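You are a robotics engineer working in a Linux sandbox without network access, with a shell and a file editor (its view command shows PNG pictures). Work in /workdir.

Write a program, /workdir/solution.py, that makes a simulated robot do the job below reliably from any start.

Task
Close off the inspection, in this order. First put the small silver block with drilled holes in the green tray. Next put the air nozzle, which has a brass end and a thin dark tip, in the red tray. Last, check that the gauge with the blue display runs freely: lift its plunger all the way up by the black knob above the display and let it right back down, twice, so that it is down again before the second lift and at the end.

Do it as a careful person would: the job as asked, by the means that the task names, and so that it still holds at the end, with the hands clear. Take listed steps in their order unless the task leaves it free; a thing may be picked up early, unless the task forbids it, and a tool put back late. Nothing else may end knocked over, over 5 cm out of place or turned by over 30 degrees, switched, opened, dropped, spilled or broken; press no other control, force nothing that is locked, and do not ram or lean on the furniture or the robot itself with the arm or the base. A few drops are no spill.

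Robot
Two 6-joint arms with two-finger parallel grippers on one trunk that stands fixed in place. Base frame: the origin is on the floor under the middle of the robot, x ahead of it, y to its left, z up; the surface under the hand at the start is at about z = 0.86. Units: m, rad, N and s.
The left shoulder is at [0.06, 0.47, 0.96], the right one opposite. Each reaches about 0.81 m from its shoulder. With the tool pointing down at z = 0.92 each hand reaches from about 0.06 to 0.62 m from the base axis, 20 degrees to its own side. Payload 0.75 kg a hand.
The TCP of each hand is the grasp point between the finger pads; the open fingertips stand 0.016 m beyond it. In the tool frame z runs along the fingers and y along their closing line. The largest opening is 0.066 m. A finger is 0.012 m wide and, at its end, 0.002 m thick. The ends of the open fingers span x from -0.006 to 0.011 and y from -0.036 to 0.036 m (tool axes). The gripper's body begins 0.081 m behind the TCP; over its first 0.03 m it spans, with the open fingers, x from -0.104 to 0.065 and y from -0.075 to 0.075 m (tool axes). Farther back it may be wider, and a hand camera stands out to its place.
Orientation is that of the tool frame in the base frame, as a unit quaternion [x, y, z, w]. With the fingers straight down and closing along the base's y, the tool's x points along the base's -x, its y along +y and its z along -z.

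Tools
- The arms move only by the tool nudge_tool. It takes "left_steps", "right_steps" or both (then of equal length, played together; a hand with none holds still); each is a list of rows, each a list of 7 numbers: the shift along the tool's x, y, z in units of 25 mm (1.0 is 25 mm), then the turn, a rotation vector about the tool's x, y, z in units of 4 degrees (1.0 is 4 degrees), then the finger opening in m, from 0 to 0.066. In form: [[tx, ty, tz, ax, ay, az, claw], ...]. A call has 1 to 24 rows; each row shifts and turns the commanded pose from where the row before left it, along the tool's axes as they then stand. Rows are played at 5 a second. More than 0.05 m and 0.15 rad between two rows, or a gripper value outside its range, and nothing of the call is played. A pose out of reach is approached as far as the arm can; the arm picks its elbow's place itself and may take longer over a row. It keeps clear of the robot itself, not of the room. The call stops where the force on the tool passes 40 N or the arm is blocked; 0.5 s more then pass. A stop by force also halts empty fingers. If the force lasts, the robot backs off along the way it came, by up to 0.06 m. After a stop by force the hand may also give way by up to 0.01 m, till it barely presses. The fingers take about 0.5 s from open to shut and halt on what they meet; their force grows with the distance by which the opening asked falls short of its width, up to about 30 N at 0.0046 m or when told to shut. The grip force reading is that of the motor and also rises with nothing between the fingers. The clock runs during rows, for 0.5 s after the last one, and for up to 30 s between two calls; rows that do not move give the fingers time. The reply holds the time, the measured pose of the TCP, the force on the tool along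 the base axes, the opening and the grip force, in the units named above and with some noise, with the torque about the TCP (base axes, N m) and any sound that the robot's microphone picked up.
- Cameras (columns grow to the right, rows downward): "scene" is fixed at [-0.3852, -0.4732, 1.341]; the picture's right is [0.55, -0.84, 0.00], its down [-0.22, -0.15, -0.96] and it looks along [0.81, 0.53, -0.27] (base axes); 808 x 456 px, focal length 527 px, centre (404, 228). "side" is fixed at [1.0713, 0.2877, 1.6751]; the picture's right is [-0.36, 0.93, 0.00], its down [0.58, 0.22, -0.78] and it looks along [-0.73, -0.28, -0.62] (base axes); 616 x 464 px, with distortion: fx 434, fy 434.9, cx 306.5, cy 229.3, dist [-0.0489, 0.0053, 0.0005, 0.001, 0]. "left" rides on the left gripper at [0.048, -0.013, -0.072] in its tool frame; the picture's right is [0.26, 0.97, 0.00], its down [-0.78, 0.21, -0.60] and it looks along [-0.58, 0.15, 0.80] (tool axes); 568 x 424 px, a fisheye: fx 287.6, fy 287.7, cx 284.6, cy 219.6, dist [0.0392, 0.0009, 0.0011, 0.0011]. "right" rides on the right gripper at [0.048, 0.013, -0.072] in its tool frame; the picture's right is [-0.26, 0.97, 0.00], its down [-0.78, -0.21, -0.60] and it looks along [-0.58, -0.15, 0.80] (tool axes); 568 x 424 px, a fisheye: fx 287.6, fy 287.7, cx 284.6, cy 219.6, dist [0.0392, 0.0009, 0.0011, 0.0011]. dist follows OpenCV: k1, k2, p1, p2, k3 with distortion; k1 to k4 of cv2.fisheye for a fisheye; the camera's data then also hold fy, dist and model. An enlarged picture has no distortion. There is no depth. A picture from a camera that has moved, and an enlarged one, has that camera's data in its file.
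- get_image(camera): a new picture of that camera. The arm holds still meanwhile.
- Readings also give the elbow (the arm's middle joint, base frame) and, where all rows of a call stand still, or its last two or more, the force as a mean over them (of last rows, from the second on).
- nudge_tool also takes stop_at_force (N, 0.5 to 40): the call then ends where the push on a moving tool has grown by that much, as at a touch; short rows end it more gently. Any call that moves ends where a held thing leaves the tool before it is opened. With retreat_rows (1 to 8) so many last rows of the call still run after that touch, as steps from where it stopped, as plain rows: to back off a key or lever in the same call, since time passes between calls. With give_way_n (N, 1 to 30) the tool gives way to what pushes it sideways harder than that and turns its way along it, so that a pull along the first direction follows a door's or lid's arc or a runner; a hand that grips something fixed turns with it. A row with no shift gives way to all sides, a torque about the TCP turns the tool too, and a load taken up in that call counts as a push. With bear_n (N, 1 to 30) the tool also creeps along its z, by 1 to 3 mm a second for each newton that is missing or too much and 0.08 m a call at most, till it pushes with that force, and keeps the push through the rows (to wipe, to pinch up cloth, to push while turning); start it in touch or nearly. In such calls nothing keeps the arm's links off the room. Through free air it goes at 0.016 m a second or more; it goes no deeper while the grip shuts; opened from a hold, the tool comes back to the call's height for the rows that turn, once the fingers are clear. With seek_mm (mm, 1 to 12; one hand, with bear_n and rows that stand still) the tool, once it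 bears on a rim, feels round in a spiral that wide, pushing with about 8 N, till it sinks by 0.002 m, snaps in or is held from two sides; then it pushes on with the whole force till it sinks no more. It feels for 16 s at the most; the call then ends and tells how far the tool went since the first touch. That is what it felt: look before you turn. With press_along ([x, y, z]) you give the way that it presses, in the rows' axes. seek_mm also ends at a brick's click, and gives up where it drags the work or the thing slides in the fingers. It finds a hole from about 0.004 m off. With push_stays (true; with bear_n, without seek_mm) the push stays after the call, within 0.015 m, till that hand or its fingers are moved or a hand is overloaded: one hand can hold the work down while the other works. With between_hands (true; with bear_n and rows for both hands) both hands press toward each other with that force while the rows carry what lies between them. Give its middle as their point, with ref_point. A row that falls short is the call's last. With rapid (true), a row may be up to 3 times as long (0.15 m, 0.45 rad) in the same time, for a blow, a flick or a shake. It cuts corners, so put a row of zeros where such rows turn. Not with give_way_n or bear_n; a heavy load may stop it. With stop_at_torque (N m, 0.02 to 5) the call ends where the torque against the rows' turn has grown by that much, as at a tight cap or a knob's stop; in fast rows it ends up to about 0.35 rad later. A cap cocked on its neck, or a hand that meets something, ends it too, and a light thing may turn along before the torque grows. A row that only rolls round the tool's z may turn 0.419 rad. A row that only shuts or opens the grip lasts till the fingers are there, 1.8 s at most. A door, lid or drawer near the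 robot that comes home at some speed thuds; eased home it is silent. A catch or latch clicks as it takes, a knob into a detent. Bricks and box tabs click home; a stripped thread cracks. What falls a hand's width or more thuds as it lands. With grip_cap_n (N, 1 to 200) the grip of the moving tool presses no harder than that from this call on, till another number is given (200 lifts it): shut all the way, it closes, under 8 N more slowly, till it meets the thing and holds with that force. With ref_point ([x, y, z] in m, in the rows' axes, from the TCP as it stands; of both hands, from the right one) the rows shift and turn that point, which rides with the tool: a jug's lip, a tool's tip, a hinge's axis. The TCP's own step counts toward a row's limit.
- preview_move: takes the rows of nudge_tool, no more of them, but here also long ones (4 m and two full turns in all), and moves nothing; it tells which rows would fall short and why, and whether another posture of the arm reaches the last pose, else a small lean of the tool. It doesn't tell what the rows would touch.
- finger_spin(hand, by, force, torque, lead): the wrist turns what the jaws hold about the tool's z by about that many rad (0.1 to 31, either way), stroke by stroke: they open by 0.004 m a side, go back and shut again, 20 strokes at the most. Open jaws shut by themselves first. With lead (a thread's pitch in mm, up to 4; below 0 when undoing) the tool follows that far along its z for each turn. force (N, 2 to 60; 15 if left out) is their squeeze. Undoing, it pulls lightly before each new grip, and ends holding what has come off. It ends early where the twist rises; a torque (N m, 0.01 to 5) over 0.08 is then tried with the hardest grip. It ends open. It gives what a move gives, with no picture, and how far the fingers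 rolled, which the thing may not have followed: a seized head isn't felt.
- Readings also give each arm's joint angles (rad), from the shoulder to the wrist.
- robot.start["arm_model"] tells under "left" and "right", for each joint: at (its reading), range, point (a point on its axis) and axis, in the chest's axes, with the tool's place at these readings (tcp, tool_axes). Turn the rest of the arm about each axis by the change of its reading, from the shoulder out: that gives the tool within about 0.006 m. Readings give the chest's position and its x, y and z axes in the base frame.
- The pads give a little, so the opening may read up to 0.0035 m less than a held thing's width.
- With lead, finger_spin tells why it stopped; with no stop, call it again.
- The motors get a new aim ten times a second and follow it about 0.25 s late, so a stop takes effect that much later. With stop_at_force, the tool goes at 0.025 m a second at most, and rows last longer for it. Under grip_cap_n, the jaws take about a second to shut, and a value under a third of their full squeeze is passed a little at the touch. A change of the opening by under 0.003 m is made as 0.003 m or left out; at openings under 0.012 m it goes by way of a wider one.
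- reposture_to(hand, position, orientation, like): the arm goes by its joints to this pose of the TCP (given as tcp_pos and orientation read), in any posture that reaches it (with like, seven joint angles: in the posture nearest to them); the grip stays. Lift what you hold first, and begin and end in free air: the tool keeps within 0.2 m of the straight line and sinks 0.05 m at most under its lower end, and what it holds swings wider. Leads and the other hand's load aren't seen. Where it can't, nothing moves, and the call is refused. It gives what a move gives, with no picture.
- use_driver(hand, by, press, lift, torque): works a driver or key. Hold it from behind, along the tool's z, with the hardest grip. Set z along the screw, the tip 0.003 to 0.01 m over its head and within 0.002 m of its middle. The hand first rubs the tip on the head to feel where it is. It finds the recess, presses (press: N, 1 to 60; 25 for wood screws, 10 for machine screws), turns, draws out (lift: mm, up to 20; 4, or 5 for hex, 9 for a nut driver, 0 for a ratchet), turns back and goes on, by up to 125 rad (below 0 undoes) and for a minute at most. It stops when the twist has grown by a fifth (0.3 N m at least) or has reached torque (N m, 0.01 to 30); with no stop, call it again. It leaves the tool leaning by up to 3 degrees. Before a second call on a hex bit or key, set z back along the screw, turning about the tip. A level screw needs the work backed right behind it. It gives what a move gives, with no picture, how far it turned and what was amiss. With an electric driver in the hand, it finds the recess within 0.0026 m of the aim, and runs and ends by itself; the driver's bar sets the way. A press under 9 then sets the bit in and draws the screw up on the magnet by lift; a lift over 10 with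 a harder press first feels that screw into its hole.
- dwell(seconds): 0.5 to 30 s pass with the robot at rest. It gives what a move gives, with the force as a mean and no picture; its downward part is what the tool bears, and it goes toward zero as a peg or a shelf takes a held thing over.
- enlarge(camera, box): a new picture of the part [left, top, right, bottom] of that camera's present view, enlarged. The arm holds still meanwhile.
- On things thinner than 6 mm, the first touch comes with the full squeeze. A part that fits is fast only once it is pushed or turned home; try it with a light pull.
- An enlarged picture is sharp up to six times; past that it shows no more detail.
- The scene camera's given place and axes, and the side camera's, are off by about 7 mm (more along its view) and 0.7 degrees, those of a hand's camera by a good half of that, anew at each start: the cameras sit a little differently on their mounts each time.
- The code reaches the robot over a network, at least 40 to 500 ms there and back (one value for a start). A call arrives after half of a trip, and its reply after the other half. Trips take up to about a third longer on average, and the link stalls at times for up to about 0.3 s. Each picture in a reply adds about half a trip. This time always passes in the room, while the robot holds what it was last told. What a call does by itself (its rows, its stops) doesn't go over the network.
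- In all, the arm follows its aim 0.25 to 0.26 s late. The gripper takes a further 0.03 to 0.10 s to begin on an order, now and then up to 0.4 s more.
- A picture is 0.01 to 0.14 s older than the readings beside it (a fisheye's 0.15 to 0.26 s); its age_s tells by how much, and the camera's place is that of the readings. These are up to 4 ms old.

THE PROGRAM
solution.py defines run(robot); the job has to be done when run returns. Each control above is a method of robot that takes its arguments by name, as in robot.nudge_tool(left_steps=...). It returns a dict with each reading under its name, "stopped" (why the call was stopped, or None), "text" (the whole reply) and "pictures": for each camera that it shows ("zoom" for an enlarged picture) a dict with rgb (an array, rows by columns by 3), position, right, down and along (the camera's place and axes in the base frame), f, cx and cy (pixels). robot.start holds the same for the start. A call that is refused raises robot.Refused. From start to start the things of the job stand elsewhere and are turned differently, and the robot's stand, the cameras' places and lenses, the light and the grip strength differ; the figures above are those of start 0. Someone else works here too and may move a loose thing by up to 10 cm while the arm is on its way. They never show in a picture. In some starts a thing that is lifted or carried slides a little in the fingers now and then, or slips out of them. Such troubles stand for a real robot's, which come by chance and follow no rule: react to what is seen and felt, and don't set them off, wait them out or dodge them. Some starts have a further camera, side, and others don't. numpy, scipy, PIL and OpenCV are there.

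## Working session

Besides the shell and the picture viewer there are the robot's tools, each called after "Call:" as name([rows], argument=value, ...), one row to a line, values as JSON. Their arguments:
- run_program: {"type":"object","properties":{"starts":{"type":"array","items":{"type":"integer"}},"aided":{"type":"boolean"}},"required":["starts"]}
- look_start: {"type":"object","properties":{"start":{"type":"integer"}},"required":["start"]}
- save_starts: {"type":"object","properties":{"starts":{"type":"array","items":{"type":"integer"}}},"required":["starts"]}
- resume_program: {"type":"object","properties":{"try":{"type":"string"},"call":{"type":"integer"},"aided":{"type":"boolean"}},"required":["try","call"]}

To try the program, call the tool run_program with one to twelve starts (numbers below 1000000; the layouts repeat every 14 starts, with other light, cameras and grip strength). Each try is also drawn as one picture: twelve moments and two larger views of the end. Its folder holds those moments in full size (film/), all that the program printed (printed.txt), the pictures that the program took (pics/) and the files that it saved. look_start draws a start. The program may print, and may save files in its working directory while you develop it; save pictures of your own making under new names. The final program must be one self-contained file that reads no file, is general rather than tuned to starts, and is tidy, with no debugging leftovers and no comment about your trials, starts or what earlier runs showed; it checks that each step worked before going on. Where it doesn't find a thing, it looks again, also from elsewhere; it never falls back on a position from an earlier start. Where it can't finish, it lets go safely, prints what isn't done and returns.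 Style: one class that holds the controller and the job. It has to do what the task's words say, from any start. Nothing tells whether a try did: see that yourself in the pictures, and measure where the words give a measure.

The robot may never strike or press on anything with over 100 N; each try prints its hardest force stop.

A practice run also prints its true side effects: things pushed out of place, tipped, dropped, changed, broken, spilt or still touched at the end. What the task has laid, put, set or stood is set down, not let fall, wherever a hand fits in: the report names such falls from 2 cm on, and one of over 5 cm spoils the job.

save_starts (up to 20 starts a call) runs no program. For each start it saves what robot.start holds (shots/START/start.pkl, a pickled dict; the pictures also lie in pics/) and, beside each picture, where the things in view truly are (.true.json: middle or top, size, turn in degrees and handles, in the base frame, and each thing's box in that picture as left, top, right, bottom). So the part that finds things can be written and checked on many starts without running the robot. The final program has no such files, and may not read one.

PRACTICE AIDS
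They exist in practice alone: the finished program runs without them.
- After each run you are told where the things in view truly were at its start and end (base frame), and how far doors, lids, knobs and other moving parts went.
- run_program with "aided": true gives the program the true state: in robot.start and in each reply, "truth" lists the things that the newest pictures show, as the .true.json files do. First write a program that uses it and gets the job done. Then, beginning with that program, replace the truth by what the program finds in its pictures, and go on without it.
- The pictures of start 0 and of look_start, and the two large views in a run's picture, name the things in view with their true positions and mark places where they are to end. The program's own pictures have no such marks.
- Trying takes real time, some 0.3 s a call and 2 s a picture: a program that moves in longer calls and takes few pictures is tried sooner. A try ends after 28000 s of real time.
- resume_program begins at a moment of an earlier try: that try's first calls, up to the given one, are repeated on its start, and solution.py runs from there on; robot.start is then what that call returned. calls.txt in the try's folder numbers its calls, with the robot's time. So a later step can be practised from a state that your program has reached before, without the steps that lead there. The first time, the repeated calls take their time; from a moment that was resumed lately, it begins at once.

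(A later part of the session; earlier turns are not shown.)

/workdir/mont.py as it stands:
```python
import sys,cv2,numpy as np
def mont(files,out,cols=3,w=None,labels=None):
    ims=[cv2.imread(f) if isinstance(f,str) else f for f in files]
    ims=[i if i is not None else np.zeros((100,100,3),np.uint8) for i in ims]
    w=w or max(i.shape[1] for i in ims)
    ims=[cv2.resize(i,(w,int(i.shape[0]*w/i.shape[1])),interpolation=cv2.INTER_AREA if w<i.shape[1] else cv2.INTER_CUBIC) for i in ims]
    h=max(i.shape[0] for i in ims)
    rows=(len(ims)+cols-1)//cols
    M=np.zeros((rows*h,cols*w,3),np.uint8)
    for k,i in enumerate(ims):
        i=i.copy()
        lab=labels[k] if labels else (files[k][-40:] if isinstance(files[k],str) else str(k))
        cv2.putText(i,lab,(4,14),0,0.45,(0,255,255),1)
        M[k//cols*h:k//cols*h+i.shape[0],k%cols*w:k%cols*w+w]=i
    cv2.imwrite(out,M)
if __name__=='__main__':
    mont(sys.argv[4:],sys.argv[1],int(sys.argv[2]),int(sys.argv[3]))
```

View /workdir/v/a.png

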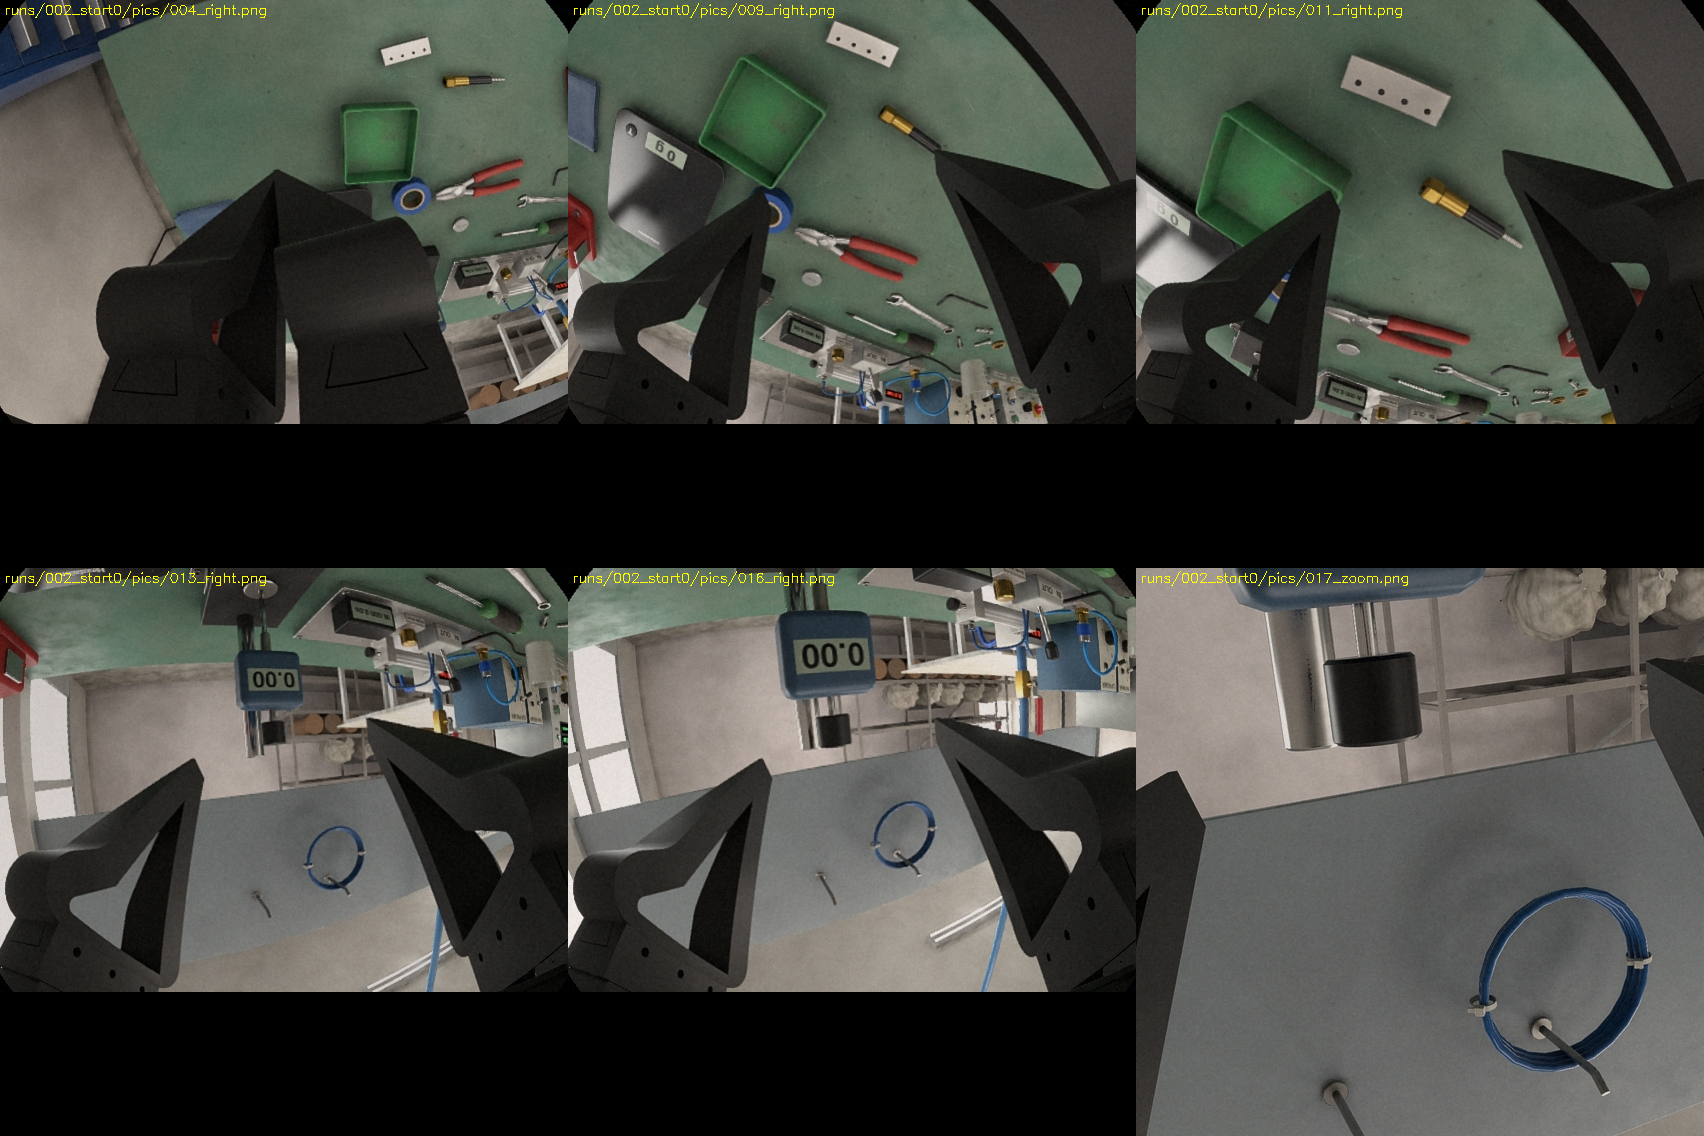

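View /workdir/runs/002_start0/pics/018_zoom.png

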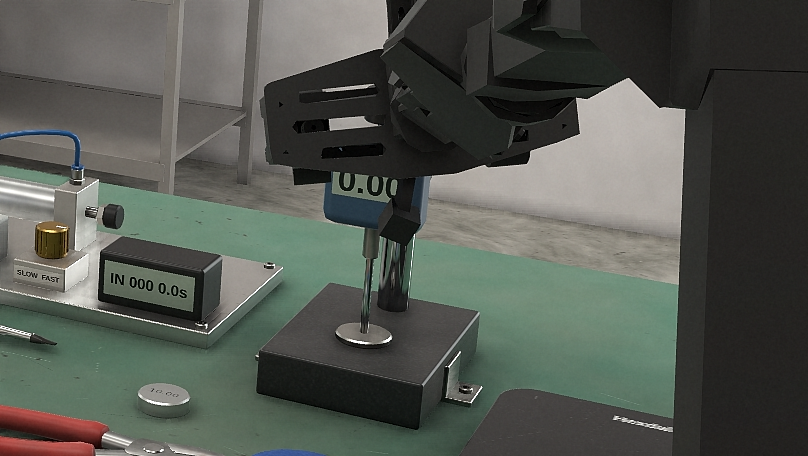

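```bash
cd /workdir; cat > solution.py <<'E'
import numpy as np, pickle, time
from scipy.spatial.transform import Rotation as Ro
np.set_printoptions(precision=1,suppress=True,linewidth=200)
def ori(head,tilt,roll=0):
    return Ro.from_euler('z',head,degrees=True)*Ro.from_euler('y',180-tilt,degrees=True)*Ro.from_euler('z',roll,degrees=True)
def run(robot):
    log=[]
    st={'r':robot.start}
    cmd={h:[np.array([0.3,y,1.16]),ori(0,0)] for h,y in (('right',-0.47),('left',0.47))}
    def show(n,h,r):
        st['r']=r
        p=np.array(r[h+'_tcp_pos']);R=Ro.from_quat(r[h+'_orientation'])
        print(n.ljust(8),r['time'],'cmd',cmd[h][0]*1000,'err',(p-cmd[h][0])*1000,'rot',np.degrees((R*cmd[h][1].inv()).as_rotvec()),'F',r[h+'_force'],r['stopped'] or '')
    def go(h,p,R=None,w=0.066,step=0.03,rest=0):
        p0,R0=cmd[h];p=np.array(p,float);R=R0 if R is None else R
        rv=(R0.inv()*R).as_rotvec()
        n=int(max(1,np.ceil(np.linalg.norm(p-p0)/step),np.ceil(np.linalg.norm(rv)/0.12)))
        rows=[]
        for k in range(n):
            Rk=R0*Ro.from_rotvec(rv*k/n)
            rows.append(list(Rk.inv().apply((p-p0)/n)/0.025)+list(np.degrees(rv/n)/4)+[w])
        rows+=[[0,0,0,0,0,0,w]]*rest
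        cmd[h]=[p,R]
        for i in range(0,len(rows),24):
            r=robot.nudge_tool(**{h+'_steps':[[float(x) for x in q] for q in rows[i:i+24]]})
        show('go',h,r)
    def dw(h,s=1.0): show('dwell',h,robot.dwell(seconds=s))
    def pic(h):
        r=robot.get_image(camera=h); log.append((h,st['r'],r))
    h='right'
    go(h,(0.33,-0.2,1.08),ori(45,0));dw(h);dw(h);pic(h)
    go(h,(0.3,-0.2,0.98));dw(h);dw(h);pic(h)
    for d in [(0,0,-.003)]*4+[(0,0,.003)]*6+[(.003,0,0)]*4+[(-.003,0,0)]*4+[(0,.003,0)]*4+[(0,-.003,0)]*4:
        go(h,cmd[h][0]+d)
    dw(h,2)
    for p,o in [((0.3,-0.24,0.92),ori(45,0)),((0.3,-0.2,0.94),ori(0,0)),((0.3,-0.2,0.94),ori(90,0)),((0.3,-0.2,0.98),ori(135,0)),((0.38,-0.2,0.98),ori(45,0)),((0.38,-0.1,0.98),ori(45,0)),((0.28,-0.1,1.04),ori(60,0)),((0.28,-0.0,1.04),ori(60,15)),((0.33,0.1,0.98),ori(60,35)),((0.36,-0.3,1.1),ori(30,0)),((0.36,-0.3,1.1),ori(-30,0)),((0.5,-0.27,1.1),ori(25,25)),((0.6,-0.23,1.08),ori(25,50)),((0.3,-0.47,1.16),ori(0,0))]:
        go(h,p,o,rest=2);dw(h);pic(h)
    h='left'
    for p,o in [((0.33,0.2,1.08),ori(-45,0)),((0.33,0.12,0.98),ori(-45,0)),((0.3,0.0,1.0),ori(-60,0)),((0.3,0.0,0.94),ori(-20,0)),((0.35,-0.08,0.98),ori(-60,30))]:
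        go(h,p,o,rest=2);dw(h);pic(h)
    pickle.dump((robot.start,log),open('log.pkl','wb'))
E
```

```text
(no output)
```

Call:
run_program(starts=[0,14,28], aided=true)

```text
start 0: the program ran to its end; ended at 120 s after 92 calls; force stops 0; side effects: none; picture: runs/003_start0/film.png
truly, at the start (base frame, m): drilled aluminium block middle [0.297, -0.226, 0.866], turned 103.0 degrees; green pass tray middle [0.419, -0.267, 0.875], turned 178.0 degrees; brass air nozzle middle [0.337, -0.122, 0.867], turned 92.0 degrees; red reject tray middle [0.34, 0.121, 0.875], turned 24.0 degrees; gauge plunger middle [0.7, -0.19, 0.985], slid to -0.0 (shut 0.0, open 0.04); parts scale tare button middle [0.514, -0.415, 0.879], slid to -0.0 (shut 0.0, open 0.002); scorched ring middle [0.51, 0.36, 0.863], turned -90.0 degrees; blue rag middle [0.549, -0.544, 0.863], its own corners [[0.49, -0.495, 0.861], [0.489, -0.5, 0.863], [0.491, -0.501, 0.865], [0.494, -0.496, 0.866]], 27% lying open; socket screw middle [0.485, 0.279, 0.865], turned -102.0 degrees; scorched ring middle [0.56, 0.348, 0.863], turned -90.0 degrees; spring clip middle [0.515, 0.696, 0.866], turned -85.0 degrees; parts scale middle [0.6, -0.36, 0.869], turned -90.0 degrees; socket screw middle [0.572, 0.298, 0.865], turned -21.0 degrees; socket screw middle [0.537, 0.254, 0.865], turned -66.0 degrees; spring clip middle [0.532, 0.698, 0.866], turned 88.0 degrees; push-in fitting middle [0.67, 0.49, 0.91], turned -90.0 degrees
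truly, at the end (base frame, m): drilled aluminium block middle [0.297, -0.226, 0.866], turned 103.0 degrees; green pass tray middle [0.419, -0.267, 0.875], turned 178.0 degrees; brass air nozzle middle [0.337, -0.122, 0.867], turned 92.0 degrees; red reject tray middle [0.34, 0.121, 0.875], turned 24.0 degrees; gauge plunger middle [0.7, -0.19, 0.985], slid to -0.0 (shut 0.0, open 0.04); pliers middle [0.503, -0.082, 0.868], turned -80.0 degrees; insulating tape middle [0.52, -0.21, 0.869], turned -90.0 degrees; steel setting disc middle [0.6, -0.1, 0.865], turned -90.0 degrees; hex key middle [0.51, 0.15, 0.862], turned -82.0 degrees; spanner middle [0.57, 0.11, 0.864], turned -94.0 degrees; flat screwdriver middle [0.64, 0.1, 0.875], turned -87.0 degrees; parts scale tare button middle [0.514, -0.415, 0.879], slid to -0.0 (shut 0.0, open 0.002); parts scale middle [0.6, -0.36, 0.869], turned -90.0 degrees; blue rag middle [0.549, -0.544, 0.863], its own corners [[0.49, -0.495, 0.861], [0.489, -0.5, 0.863], [0.491, -0.501, 0.865], [0.494, -0.496, 0.866]], 27% lying open; socket screw middle [0.537, 0.254, 0.865], turned -66.0 degrees; socket screw middle [0.485, 0.279, 0.865], turned -102.0 degrees
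truly, parts that move: gauge plunger slides from 0 (shut) to 40 (open) mm: -0 at the start, -0 to -0 on the way, -0 at the end; parts scale tare button slides from 0 (shut) to 2 (open) mm: -0 at the start, -0 to -0 on the way, -0 at the end; throttle knob turns from -90 (shut) to 90 (open) degrees: 90 at the start, 90 to 90 on the way, 90 at the end; test cylinder rod slides from 0 (shut) to 60 (open) mm: 0 at the start, 0 to 0 on the way, 0 at the end
-100. 1040.] err [  3.6   5.1 -15.3] rot [-1.8  0.8 -0.5] F [8.5, 14.5, 0.8] 
go       68.3 cmd [ 280.   -0. 1040.] err [ 1.3 -1.5 -2.6] rot [-1.3  0.5  0. ] F [-7.2, -17.2, -5.6] 
dwell    69.9 cmd [ 280.   -0. 1040.] err [ 1.4 -1.1 -2.4] rot [-1.1  0.4  0.1] F [-6.0, -15.1, -3.5] 
go       72.2 cmd [330. 100. 980.] err [ 1.6 -1.7 -6.6] rot [-1.5  0.3  0.1] F [-9.3, -18.0, -2.6] 
dwell    73.9 cmd [330. 100. 980.] err [ 1.8 -1.4 -6.4] rot [-1.3  0.3  0.1] F [-7.6, -16.1, -1.4] 
go       77.9 cmd [ 360. -300. 1100.] err [  1.3   0.7 -12.3] rot [-0.8  1.7 -0.3] F [2.0, 2.6, -6.7] 
dwell    79.5 cmd [ 360. -300. 1100.] err [  1.2   0.7 -11.7] rot [-0.7  1.7 -0.3] F [2.5, 1.8, -5.5] 
go       82.6 cmd [ 360. -300. 1100.] err [ 1.9  0.7 -8.8] rot [-0.9  1.2 -0.3] F [-1.2, -1.0, -7.3] 
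dwell    84.2 cmd [ 360. -300. 1100.] err [ 2.   0.8 -8.3] rot [-0.9  1.2 -0.3] F [-0.1, 0.3, -6.0] 
go       87.3 cmd [ 500. -270. 1100.] err [-2.2 -1.7 -2.5] rot [-0.6  0.8 -0.2] F [-13.5, -6.0, -5.8] 
dwell    88.9 cmd [ 500. -270. 1100.] err [-1.9 -1.6 -2.2] rot [-0.6  0.8 -0.2] F [-12.9, -4.7, -4.9] 
go       91.0 cmd [ 600. -230. 1080.] err [-2.  -0.8  0.1] rot [-0.4  0.4 -0.4] F [-1.9, -2.4, 4.0] 
dwell    92.6 cmd [ 600. -230. 1080.] err [-1.9 -0.9 -0.3] rot [-0.4  0.3 -0.6] F [-1.8, -1.1, 3.4] 
go       96.7 cmd [ 300. -470. 1160.] err [ 2.7  1.8 -3.2] rot [ 0.2  0.6 -0.3] F [11.3, 1.4, 4.9] 
dwell    98.3 cmd [ 300. -470. 1160.] err [ 2.4  1.7 -3.3] rot [ 0.2  0.6 -0.3] F [10.6, 0.8, 4.8] 
go       101.5 cmd [ 330.  200. 1080.] err [-1.9  3.9 -2.6] rot [0.8 0.5 0.6] F [-9.2, 11.3, -6.4] 
dwell    103.2 cmd [ 330.  200. 1080.] err [-1.7  3.5 -2.3] rot [0.7 0.5 0.6] F [-9.3, 9.7, -5.6] 
go       105.5 cmd [330. 120. 980.] err [-1.1  3.6 -2.8] rot [0.9 0.4 0.2] F [-9.1, 13.3, -2.5] 
dwell    107.1 cmd [330. 120. 980.] err [-0.9  3.2 -2.6] rot [0.8 0.4 0.2] F [-7.0, 11.4, -1.5] 
go       109.3 cmd [ 300.    0. 1000.] err [ 3.   0.  -5.1] rot [0.6 0.1 0.3] F [-12.6, 26.7, -9.8] 
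dwell    111.0 cmd [ 300.    0. 1000.] err [ 3.  -0.2 -5. ] rot [0.6 0.1 0.3] F [-11.1, 23.0, -7.4] 
go       113.4 cmd [300.   0. 940.] err [  0.9   1.2 -12.2] rot [ 1.7  0.5 -0. ] F [8.9, -15.6, 4.8] 
dwell    115.0 cmd [300.   0. 940.] err [  0.8   1.3 -12.4] rot [ 1.7  0.5 -0. ] F [7.3, -13.2, 3.0] 
go       117.9 cmd [350. -80. 980.] err [  0.4   0.4 -30.8] rot [3.  1.3 0.2] F [7.5, -16.9, -0.2] 
dwell    119.5 cmd [350. -80. 980.] err [  1.2   0.4 -30.2] rot [3.  1.  0.1] F [8.6, -16.2, -0.3]

start 14: the program ran to its end; ended at 138 s after 92 calls; force stops 0; side effects: none; picture: runs/003_start14/film.png
truly, at the start (base frame, m): drilled aluminium block middle [0.297, -0.226, 0.866], turned 103.0 degrees; green pass tray middle [0.419, -0.267, 0.875], turned 178.0 degrees; brass air nozzle middle [0.337, -0.122, 0.867], turned 92.0 degrees; red reject tray middle [0.34, 0.121, 0.875], turned 24.0 degrees; gauge plunger middle [0.7, -0.19, 0.985], slid to -0.0 (shut 0.0, open 0.04); parts scale tare button middle [0.514, -0.415, 0.879], slid to -0.0 (shut 0.0, open 0.002); scorched ring middle [0.51, 0.36, 0.863], turned -90.0 degrees; blue rag middle [0.549, -0.544, 0.863], its own corners [[0.49, -0.495, 0.861], [0.489, -0.5, 0.863], [0.491, -0.501, 0.865], [0.494, -0.496, 0.866]], 27% lying open; socket screw middle [0.485, 0.279, 0.865], turned -102.0 degrees; scorched ring middle [0.56, 0.348, 0.863], turned -90.0 degrees; spring clip middle [0.515, 0.696, 0.866], turned -85.0 degrees; parts scale middle [0.6, -0.36, 0.869], turned -90.0 degrees; socket screw middle [0.572, 0.298, 0.865], turned -21.0 degrees; socket screw middle [0.537, 0.254, 0.865], turned -66.0 degrees; spring clip middle [0.532, 0.698, 0.866], turned 88.0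 degrees; push-in fitting middle [0.67, 0.49, 0.91], turned -90.0 degrees
truly, at the end (base frame, m): drilled aluminium block middle [0.297, -0.226, 0.866], turned 103.0 degrees; green pass tray middle [0.419, -0.267, 0.875], turned 178.0 degrees; brass air nozzle middle [0.337, -0.122, 0.867], turned 92.0 degrees; red reject tray middle [0.34, 0.121, 0.875], turned 24.0 degrees; gauge plunger middle [0.7, -0.19, 0.985], slid to -0.0 (shut 0.0, open 0.04); pliers middle [0.503, -0.082, 0.868], turned -80.0 degrees; insulating tape middle [0.52, -0.21, 0.869], turned -90.0 degrees; steel setting disc middle [0.6, -0.1, 0.865], turned -90.0 degrees; hex key middle [0.51, 0.15, 0.862], turned -82.0 degrees; spanner middle [0.57, 0.11, 0.864], turned -94.0 degrees; parts scale tare button middle [0.514, -0.415, 0.879], slid to -0.0 (shut 0.0, open 0.002); flat screwdriver middle [0.64, 0.1, 0.875], turned -87.0 degrees; parts scale middle [0.6, -0.36, 0.869], turned -90.0 degrees; blue rag middle [0.549, -0.544, 0.863], its own corners [[0.49, -0.495, 0.861], [0.489, -0.5, 0.863], [0.491, -0.501, 0.865], [0.494, -0.496, 0.866]], 27% lying open; socket screw middle [0.537, 0.254, 0.865], turned -66.0 degrees; socket screw middle [0.485, 0.279, 0.865], turned -102.0 degrees
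truly, parts that move: gauge plunger slides from 0 (shut) to 40 (open) mm: -0 at the start, -0 to -0 on the way, -0 at the end; parts scale tare button slides from 0 (shut) to 2 (open) mm: -0 at the start, -0 to -0 on the way, -0 at the end; throttle knob turns from -90 (shut) to 90 (open) degrees: 90 at the start, 90 to 90 on the way, 90 at the end; test cylinder rod slides from 0 (shut) to 60 (open) mm: 0 at the start, 0 to 0 on the way, 0 at the end
[ 280. -100. 1040.] err [  3.2   3.8 -16.2] rot [-1.7  0.7 -0.6] F [8.6, 14.6, 1.9] 
go       79.3 cmd [ 280.   -0. 1040.] err [ 1.3 -1.4 -6.1] rot [-1.1  0.3 -0.3] F [-7.4, -16.8, -5.5] 
dwell    81.2 cmd [ 280.   -0. 1040.] err [ 1.4 -1.  -5.9] rot [-1.1  0.3 -0.3] F [-6.0, -14.0, -3.0] 
go       83.8 cmd [330. 100. 980.] err [ 1.2 -3.  -6.6] rot [-1.6  0.2  0. ] F [-8.7, -19.0, -1.4] 
dwell    85.6 cmd [330. 100. 980.] err [ 1.3 -2.7 -6.4] rot [-1.5  0.1  0. ] F [-7.1, -15.6, -1.8] 
go       90.1 cmd [ 360. -300. 1100.] err [  2.4   3.1 -12.2] rot [-0.9  1.8 -0.2] F [0.7, 1.9, -8.3] 
dwell    91.9 cmd [ 360. -300. 1100.] err [  2.5   3.1 -11.6] rot [-0.9  1.7 -0.2] F [2.3, 1.4, -6.0] 
go       95.4 cmd [ 360. -300. 1100.] err [  3.6   1.7 -10.2] rot [-0.9  1.5 -0. ] F [0.3, 0.9, -6.7] 
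dwell    97.2 cmd [ 360. -300. 1100.] err [ 3.6  1.6 -9.7] rot [-0.8  1.5 -0. ] F [1.8, 0.7, -4.7] 
go       100.7 cmd [ 500. -270. 1100.] err [-2.9 -0.3 -2.7] rot [-0.4  0.9 -0.6] F [-13.0, -5.7, -6.4] 
dwell    102.5 cmd [ 500. -270. 1100.] err [-2.3 -0.2 -2.4] rot [-0.4  0.8 -0.6] F [-13.5, -5.4, -5.7] 
go       105.0 cmd [ 600. -230. 1080.] err [-1.1  0.9  0.4] rot [-0.   0.2 -0.1] F [0.7, 2.1, 6.8] 
dwell    106.8 cmd [ 600. -230. 1080.] err [-1.1  0.8 -0.4] rot [-0.1  0.2 -0.2] F [0.0, 0.2, 5.6] 
go       111.3 cmd [ 300. -470. 1160.] err [ 4.2  2.  -3.9] rot [ 0.3  1.1 -0.3] F [8.5, 1.4, 2.2] 
dwell    113.1 cmd [ 300. -470. 1160.] err [ 4.   2.  -3.8] rot [ 0.3  1.1 -0.3] F [7.6, 0.1, 1.9] 
go       116.8 cmd [ 330.  200. 1080.] err [-1.2  1.7 -3.5] rot [0.9 0.3 0.4] F [-9.8, 11.4, -7.4] 
dwell    118.6 cmd [ 330.  200. 1080.] err [-1.   1.3 -3.2] rot [0.8 0.2 0.4] F [-9.3, 9.0, -5.2] 
go       121.3 cmd [330. 120. 980.] err [-0.1  2.8 -3.6] rot [0.8 0.1 0.1] F [-4.1, 6.7, 1.0] 
dwell    123.2 cmd [330. 120. 980.] err [ 0.   2.6 -3.7] rot [0.8 0.1 0.1] F [-3.3, 4.5, 2.7] 
go       125.7 cmd [ 300.    0. 1000.] err [ 1.4  1.5 -5. ] rot [ 0.7 -0.1  0.3] F [-11.0, 20.6, -6.8] 
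dwell    127.5 cmd [ 300.    0. 1000.] err [ 1.3  1.3 -4.9] rot [ 0.7 -0.1  0.3] F [-8.0, 19.0, -5.1] 
go       130.4 cmd [300.   0. 940.] err [ 1.2  1.6 -9.4] rot [ 1.2  0.1 -0.3] F [5.8, -10.5, 5.2] 
dwell    132.2 cmd [300.   0. 940.] err [ 1.1  1.7 -9.7] rot [ 1.3  0.1 -0.3] F [4.8, -9.5, 3.5] 
go       135.4 cmd [350. -80. 980.] err [  1.2   0.5 -29.2] rot [2.7 0.8 0.5] F [11.6, -25.1, 2.7] 
dwell    137.2 cmd [350. -80. 980.] err [  1.3   0.7 -29. ] rot [2.7 0.8 0.5] F [9.6, -21.5, 1.3]

start 28: the program ran to its end; ended at 110 s after 92 calls; force stops 0; side effects: none; picture: runs/003_start28/film.png
truly, at the start (base frame, m): drilled aluminium block middle [0.297, -0.226, 0.866], turned 103.0 degrees; green pass tray middle [0.419, -0.267, 0.875], turned 178.0 degrees; brass air nozzle middle [0.337, -0.122, 0.867], turned 92.0 degrees; red reject tray middle [0.34, 0.121, 0.875], turned 24.0 degrees; gauge plunger middle [0.7, -0.19, 0.985], slid to -0.0 (shut 0.0, open 0.04); parts scale tare button middle [0.514, -0.415, 0.879], slid to -0.0 (shut 0.0, open 0.002); scorched ring middle [0.51, 0.36, 0.863], turned -90.0 degrees; blue rag middle [0.549, -0.544, 0.863], its own corners [[0.49, -0.495, 0.861], [0.489, -0.5, 0.863], [0.491, -0.501, 0.865], [0.494, -0.496, 0.866]], 27% lying open; socket screw middle [0.485, 0.279, 0.865], turned -102.0 degrees; scorched ring middle [0.56, 0.348, 0.863], turned -90.0 degrees; parts scale middle [0.6, -0.36, 0.869], turned -90.0 degrees; socket screw middle [0.572, 0.298, 0.865], turned -21.0 degrees; socket screw middle [0.537, 0.254, 0.865], turned -66.0 degrees; spring clip middle [0.532, 0.698, 0.866], turned 88.0 degrees; push-in fitting middle [0.67, 0.49, 0.91], turned -90.0 degrees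; insulating tape middle [0.52, -0.21, 0.869], turned -90.0 degrees
truly, at the end (base frame, m): drilled aluminium block middle [0.269, -0.181, 0.866], turned 104.0 degrees; green pass tray middle [0.419, -0.267, 0.875], turned 178.0 degrees; brass air nozzle middle [0.337, -0.122, 0.867], turned 92.0 degrees; red reject tray middle [0.34, 0.121, 0.875], turned 24.0 degrees; gauge plunger middle [0.7, -0.19, 0.985], slid to -0.0 (shut 0.0, open 0.04); pliers middle [0.503, -0.082, 0.868], turned -80.0 degrees; insulating tape middle [0.52, -0.21, 0.869], turned -90.0 degrees; steel setting disc middle [0.6, -0.1, 0.865], turned -90.0 degrees; hex key middle [0.51, 0.15, 0.862], turned -82.0 degrees; spanner middle [0.57, 0.11, 0.864], turned -94.0 degrees; parts scale tare button middle [0.514, -0.415, 0.879], slid to -0.0 (shut 0.0, open 0.002); flat screwdriver middle [0.64, 0.1, 0.875], turned -87.0 degrees; parts scale middle [0.6, -0.36, 0.869], turned -90.0 degrees; blue rag middle [0.549, -0.544, 0.863], its own corners [[0.49, -0.495, 0.861], [0.489, -0.5, 0.863], [0.491, -0.501, 0.865], [0.494, -0.496, 0.866]], 27% lying open; socket screw middle [0.537, 0.254, 0.865], turned -66.0 degrees; socket screw middle [0.485, 0.279, 0.865], turned -102.0 degrees
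truly, parts that move: gauge plunger slides from 0 (shut) to 40 (open) mm: -0 at the start, -0 to -0 on the way, -0 at the end; parts scale tare button slides from 0 (shut) to 2 (open) mm: -0 at the start, -0 to -0 on the way, -0 at the end; throttle knob turns from -90 (shut) to 90 (open) degrees: 90 at the start, 90 to 90 on the way, 90 at the end; test cylinder rod slides from 0 (shut) to 60 (open) mm: 0 at the start, 0 to 0 on the way, 0 at the end
 -100. 1040.] err [  2.3   2.3 -15.4] rot [-1.8  0.8 -0.5] F [9.9, 15.0, 1.9] 
go       62.6 cmd [ 280.   -0. 1040.] err [ 2.7 -2.9 -3. ] rot [-1.   0.1 -0.2] F [-5.4, -14.6, -2.7] 
dwell    64.1 cmd [ 280.   -0. 1040.] err [ 2.6 -2.2 -3. ] rot [-0.8  0.1 -0.2] F [-2.8, -7.9, -0.5] 
go       66.2 cmd [330. 100. 980.] err [ 1.8 -1.6 -5.7] rot [-1.5  0.4 -0.1] F [-8.9, -19.4, -2.2] 
dwell    67.7 cmd [330. 100. 980.] err [ 1.9 -1.3 -5.5] rot [-1.3  0.4 -0.2] F [-7.5, -17.4, -0.4] 
go       71.5 cmd [ 360. -300. 1100.] err [  2.5   4.3 -12.5] rot [-0.9  1.4 -0.2] F [5.0, 4.1, -3.7] 
dwell    73.1 cmd [ 360. -300. 1100.] err [  2.5   4.  -11.8] rot [-0.9  1.4 -0.2] F [5.1, 4.0, -2.4] 
go       75.9 cmd [ 360. -300. 1100.] err [  2.7   2.4 -10.8] rot [-1.   1.3  0.1] F [8.0, 4.0, 0.0] 
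dwell    77.4 cmd [ 360. -300. 1100.] err [  2.6   2.4 -10.6] rot [-1.   1.3 -0. ] F [7.2, 4.1, -0.9] 
go       80.3 cmd [ 500. -270. 1100.] err [-1.1 -1.4 -3. ] rot [-0.7  0.7 -0.4] F [-13.8, -6.1, -6.2] 
dwell    81.8 cmd [ 500. -270. 1100.] err [-0.8 -1.3 -2.7] rot [-0.6  0.6 -0.5] F [-12.3, -4.5, -5.7] 
go       83.6 cmd [ 600. -230. 1080.] err [-1.8  0.4  0.1] rot [-0.   0.5 -0.3] F [-2.7, 0.0, 4.2] 
dwell    85.2 cmd [ 600. -230. 1080.] err [-1.7  0.3 -0.3] rot [-0.1  0.6 -0.3] F [-4.0, -0.9, 3.6] 
go       89.0 cmd [ 300. -470. 1160.] err [ 4.2  1.7 -3.5] rot [ 0.2  0.9 -0.5] F [8.5, 1.4, 1.0] 
dwell    90.5 cmd [ 300. -470. 1160.] err [ 4.   1.6 -3.4] rot [ 0.2  0.8 -0.5] F [8.7, 1.1, 1.3] 
go       93.6 cmd [ 330.  200. 1080.] err [-2.8  3.1 -5.2] rot [0.9 0.3 0.6] F [-8.8, 10.6, -5.1] 
dwell    95.1 cmd [ 330.  200. 1080.] err [-2.6  2.8 -5. ] rot [0.7 0.2 0.6] F [-9.4, 9.5, -4.4] 
go       97.1 cmd [330. 120. 980.] err [-1.5  3.5 -3.1] rot [ 1.   0.2 -0. ] F [-9.2, 13.6, -2.3] 
dwell    98.7 cmd [330. 120. 980.] err [-1.3  3.1 -2.9] rot [ 0.8  0.2 -0.2] F [-9.5, 11.9, -1.3] 
go       100.7 cmd [ 300.    0. 1000.] err [ 1.5  1.1 -6. ] rot [0.9 0.2 0.5] F [-11.8, 23.9, -8.1] 
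dwell    102.2 cmd [ 300.    0. 1000.] err [ 1.5  0.9 -5.9] rot [0.7 0.1 0.5] F [-9.7, 21.9, -7.0] 
go       104.5 cmd [300.   0. 940.] err [  1.6   1.5 -12. ] rot [ 1.3  0.2 -0.2] F [6.8, -12.7, 4.3] 
dwell    106.0 cmd [300.   0. 940.] err [  1.5   1.6 -12.2] rot [ 1.3  0.2 -0.2] F [5.7, -10.9, 4.2] 
go       108.6 cmd [350. -80. 980.] err [ -1.1   0.8 -30.4] rot [3.1 1.  0.3] F [4.5, -11.0, -1.7] 
dwell    110.2 cmd [350. -80. 980.] err [ -0.8   0.7 -29.8] rot [3.  0.9 0.3] F [5.7, -10.6, -1.3]
```

```bash
cd /workdir; head -46 runs/003_start0/printed.txt | cut -c1-120
```

```text
go       2.6 cmd [ 330. -200. 1080.] err [-2.5 -2.   0.6] rot [-0.6  0.4 -0.7] F [-8.7, -9.6, -5.5] 
dwell    4.3 cmd [ 330. -200. 1080.] err [-2.  -1.   0.8] rot [-0.6  0.2 -0.6] F [-8.4, -9.5, -5.1] 
dwell    5.9 cmd [ 330. -200. 1080.] err [-1.7 -0.6  0.8] rot [-0.6  0.2 -0.5] F [-8.4, -9.5, -6.2] 
go       7.5 cmd [ 300. -200.  980.] err [ 3.1  1.6 -6.8] rot [-1.4  1.  -0.3] F [9.1, 10.0, 1.5] 
dwell    9.2 cmd [ 300. -200.  980.] err [ 2.5  1.4 -7.7] rot [-1.4  0.9 -0.3] F [9.0, 9.8, 0.9] 
dwell    10.8 cmd [ 300. -200.  980.] err [ 2.3  1.3 -7.7] rot [-1.4  0.9 -0.2] F [8.9, 8.8, 2.3] 
go       11.9 cmd [ 300. -200.  977.] err [ 2.   1.1 -7.4] rot [-1.2  0.9 -0.3] F [9.2, 10.1, 3.0] 
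go       12.7 cmd [ 300. -200.  974.] err [ 1.8  1.1 -6.5] rot [-1.1  0.6 -0.2] F [8.0, 8.9, 2.9] 
go       13.6 cmd [ 300. -200.  971.] err [ 1.9  1.1 -6. ] rot [-1.   0.6 -0.2] F [7.7, 7.1, 2.5] 
go       14.4 cmd [ 300. -200.  968.] err [ 1.9  1.2 -4.6] rot [-0.9  0.4 -0.2] F [5.4, 6.3, 4.0] 
go       15.3 cmd [ 300. -200.  971.] err [ 1.8  1.1 -7.6] rot [-0.9  0.4 -0.2] F [2.4, 1.8, -2.8] 
go       16.1 cmd [ 300. -200.  974.] err [  0.4  -0.2 -10.6] rot [-1.2  0.8 -0.2] F [-1.6, -0.5, -7.0] 
go       17.0 cmd [ 300. -200.  977.] err [ -0.2  -1.3 -12.5] rot [-1.6  1.1 -0.3] F [-0.9, -0.1, -7.6] 
go       17.8 cmd [ 300. -200.  980.] err [  0.4  -0.7 -12.6] rot [-1.6  1.1 -0.3] F [-0.2, 0.0, -8.1] 
go       18.6 cmd [ 300. -200.  983.] err [  0.8  -0.5 -12.7] rot [-1.6  1.1 -0.3] F [0.8, -0.1, -8.1] 
go       19.5 cmd [ 300. -200.  986.] err [  0.7  -0.7 -14. ] rot [-1.9  1.2 -0.3] F [1.9, 1.5, -8.6] 
go       20.3 cmd [ 303. -200.  986.] err [ -0.9   0.6 -11.6] rot [-1.5  1.  -0.3] F [-0.8, -1.0, -7.3] 
go       21.1 cmd [ 306. -200.  986.] err [ -1.7   0.1 -10.1] rot [-1.4  0.8 -0.4] F [-3.5, -2.4, -5.5] 
go       22.0 cmd [ 309. -200.  986.] err [-1.7 -0.4 -8.4] rot [-1.1  0.6 -0.3] F [-5.2, -4.0, -5.7] 
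go       22.8 cmd [ 312. -200.  986.] err [-1.4 -0.1 -5.6] rot [-0.7  0.3 -0.3] F [-7.3, -6.8, -6.2] 
go       23.7 cmd [ 309. -200.  986.] err [ 1.5  0.  -5.4] rot [-0.7  0.3 -0.3] F [3.7, 3.6, 0.7] 
go       24.5 cmd [ 306. -200.  986.] err [ 2.1  0.7 -6.5] rot [-0.9  0.5 -0.2] F [7.9, 7.5, 1.5] 
go       25.4 cmd [ 303. -200.  986.] err [ 2.2  0.4 -8.6] rot [-1.3  0.7 -0.3] F [9.0, 8.7, 1.3] 
go       26.2 cmd [ 300. -200.  986.] err [  2.1   0.1 -10.1] rot [-1.5  1.  -0.3] F [11.7, 11.8, 0.8] 
go       27.0 cmd [ 300. -197.  986.] err [  0.5  -1.5 -10.1] rot [-1.5  1.  -0.2] F [1.5, 0.4, -6.1] 
go       27.9 cmd [ 300. -194.  986.] err [ 0.  -1.9 -8.1] rot [-1.3  0.7 -0.2] F [-2.9, -3.5, -7.1] 
go       28.7 cmd [ 300. -191.  986.] err [ 0.3 -2.8 -6.3] rot [-1.   0.4 -0.2] F [-4.8, -5.8, -5.3] 
go       29.5 cmd [ 300. -188.  986.] err [-0.2 -2.1 -3.6] rot [-0.6  0.1 -0.2] F [-7.2, -9.9, -4.9] 
go       30.4 cmd [ 300. -191.  986.] err [ 0.4  1.1 -2.8] rot [-0.5  0.  -0.3] F [-0.5, 0.1, 0.8] 
go       31.2 cmd [ 300. -194.  986.] err [ 1.3  2.8 -3.4] rot [-0.6  0.1 -0.3] F [3.6, 6.6, 3.5] 
go       32.1 cmd [ 300. -197.  986.] err [ 0.8  2.9 -5.8] rot [-1.   0.4 -0.3] F [5.7, 9.0, 1.9] 
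go       32.9 cmd [ 300. -200.  986.] err [ 1.3  1.6 -8.9] rot [-1.4  0.9 -0.3] F [8.1, 10.6, 3.0] 
dwell    35.6 cmd [ 300. -200.  986.] err [ 1.2  1.1 -9.1] rot [-1.4  0.9 -0.4] F [6.8, 9.7, 1.4] 
go       37.2 cmd [ 300. -240.  920.] err [ 2.   0.6 -8.5] rot [-1.3  1.1 -0.4] F [9.9, 10.6, -1.1] 
dwell    38.9 cmd [ 300. -240.  920.] err [ 1.9  0.4 -8.5] rot [-1.3  1.1 -0.4] F [9.2, 9.5, -1.7] 
go       41.5 cmd [ 300. -200.  940.] err [-0.1 -2.3 -1.1] rot [-0.5  0.1 -0.3] F [-7.6, -10.5, -2.4] 
dwell    43.1 cmd [ 300. -200.  940.] err [ 0.  -2.  -0.9] rot [-0.5  0.1 -0.3] F [-8.0, -8.6, -1.7] 
go       47.2 cmd [ 300. -200.  940.] err [ 1.2 -1.  -1.5] rot [-0.5  0.2 -0.6] F [-7.3, -9.9, -1.9] 
dwell    48.8 cmd [ 300. -200.  940.] err [ 1.3 -0.7 -1.3] rot [-0.5  0.  -0.6] F [-7.0, -8.0, -1.4] 
go       51.5 cmd [ 300. -200.  980.] err [  1.3  -1.6 -12.9] rot [-1.8  1.3 -0.5] F [1.6, 0.6, -7.8] 
dwell    53.1 cmd [ 300. -200.  980.] err [  1.7  -1.4 -12.1] rot [-1.7  1.2 -0.5] F [0.4, 1.6, -7.2] 
go       57.2 cmd [ 380. -200.  980.] err [-0.7 -0.1 -2.9] rot [-0.4  0.2  0.3] F [-11.1, -8.4, -3.3] 
dwell    58.9 cmd [ 380. -200.  980.] err [-0.4  0.  -2.7] rot [-0.4  0.2  0.3] F [-10.6, -8.1, -3.1] 
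go       60.9 cmd [ 380. -100.  980.] err [ 0.7 -1.8 -0.8] rot [-0.6  0.1  0. ] F [-12.6, -15.2, -5.2] 
dwell    62.6 cmd [ 380. -100.  980.] err [ 0.8 -1.6 -0.6] rot [-0.6  0.1  0. ] F [-10.4, -14.0, -4.8] 
go       64.6 cmd [ 280. -100. 1040.] err [  3.9   5.3 -15.4] rot [-1.8  0.8 -0.6] F [10.5, 16.0, 3.1] 
```

```bash
cd /workdir; cat > cam.py <<'E'
import numpy as np, cv2
from scipy.spatial.transform import Rotation as Ro
def axes(c):
    M=np.array([c['right'],c['down'],c['along']]).T
    u,_,v=np.linalg.svd(M); return u@v
def proj(c,X):
    X=np.asarray(X,float)
    if c.get('model')=='fisheye':
        r=np.hypot(X[...,0],X[...,1]); t=np.arctan2(r,X[...,2]); k=c['dist']; t2=t*t
        s=t*(1+t2*(k[0]+t2*(k[1]+t2*(k[2]+t2*k[3]))))/np.maximum(r,1e-12)
        return np.stack([c['cx']+c['f']*s*X[...,0],c['cy']+c.get('fy',c['f'])*s*X[...,1]],-1)
    return np.stack([c['cx']+c['f']*X[...,0]/X[...,2],c['cy']+c['f']*X[...,1]/X[...,2]],-1)
def rays(c,uv):
    uv=np.asarray(uv,float);x=(uv[...,0]-c['cx'])/c['f'];y=(uv[...,1]-c['cy'])/c.get('fy',c['f'])
    if c.get('model')=='fisheye':
        d=np.maximum(np.hypot(x,y),1e-12);t=d.copy();k=c['dist']
        for _ in range(8):
            t2=t*t;t=d/(1+t2*(k[0]+t2*(k[1]+t2*(k[2]+t2*k[3]))))
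        return np.stack([x/d*np.sin(t),y/d*np.sin(t),np.cos(t)],-1)
    v=np.stack([x,y,np.ones_like(x)],-1);return v/np.linalg.norm(v,axis=-1,keepdims=True)
def ortho(c,x0,x1,y0,y1,res,z=0.86,R=None,p=None):
    R=axes(c) if R is None else R;p=c['position'] if p is None else p
    xs=np.arange(x1,x0,-res);ys=np.arange(y1,y0,-res)
    G=np.stack(np.broadcast_arrays(xs[:,None],ys[None,:],z),-1)
    uv=proj(c,(G-p)@R).astype(np.float32)
    return cv2.remap(c['rgb'],uv[...,0],uv[...,1],cv2.INTER_LINEAR),uv
E
python3 - <<'E'
import pickle,cv2,numpy as np
from cam import *
from mont import mont
ims=[];labs=[]
s,log=pickle.load(open('runs/003_start0/log.pkl','rb'))
for k,(h,r,p) in enumerate(log):
    c=p['pictures'][h]
    o,_=ortho(c,0.18,0.6,-0.4,0.22,0.0012)
    o=o[...,::-1].copy()
    for t in s['truth'][:4]:
        a=np.radians(t['yaw']);u=np.array([np.cos(a),np.sin(a)])*t['size'][0]/2;v=np.array([-np.sin(a),np.cos(a)])*t['size'][1]/2
        P=np.array([t['centre'][:2]+i*u+j*v for i,j in((1,1),(1,-1),(-1,-1),(-1,1))])
        cv2.polylines(o,[np.int32(np.c_[(0.22-P[:,1])/0.0012,(0.6-P[:,0])/0.0012])],True,(255,0,255),1)
    ims.append(o);labs.append(f'{k} {h} {r[h+"_tcp_pos"]}')
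sel=[0,1,2,3,4,5,8,9,10,16,17,18]
mont([ims[i] for i in sel],'v/a.png',3,None,[labs[i] for i in sel])
E
```

```text
(no output)
```

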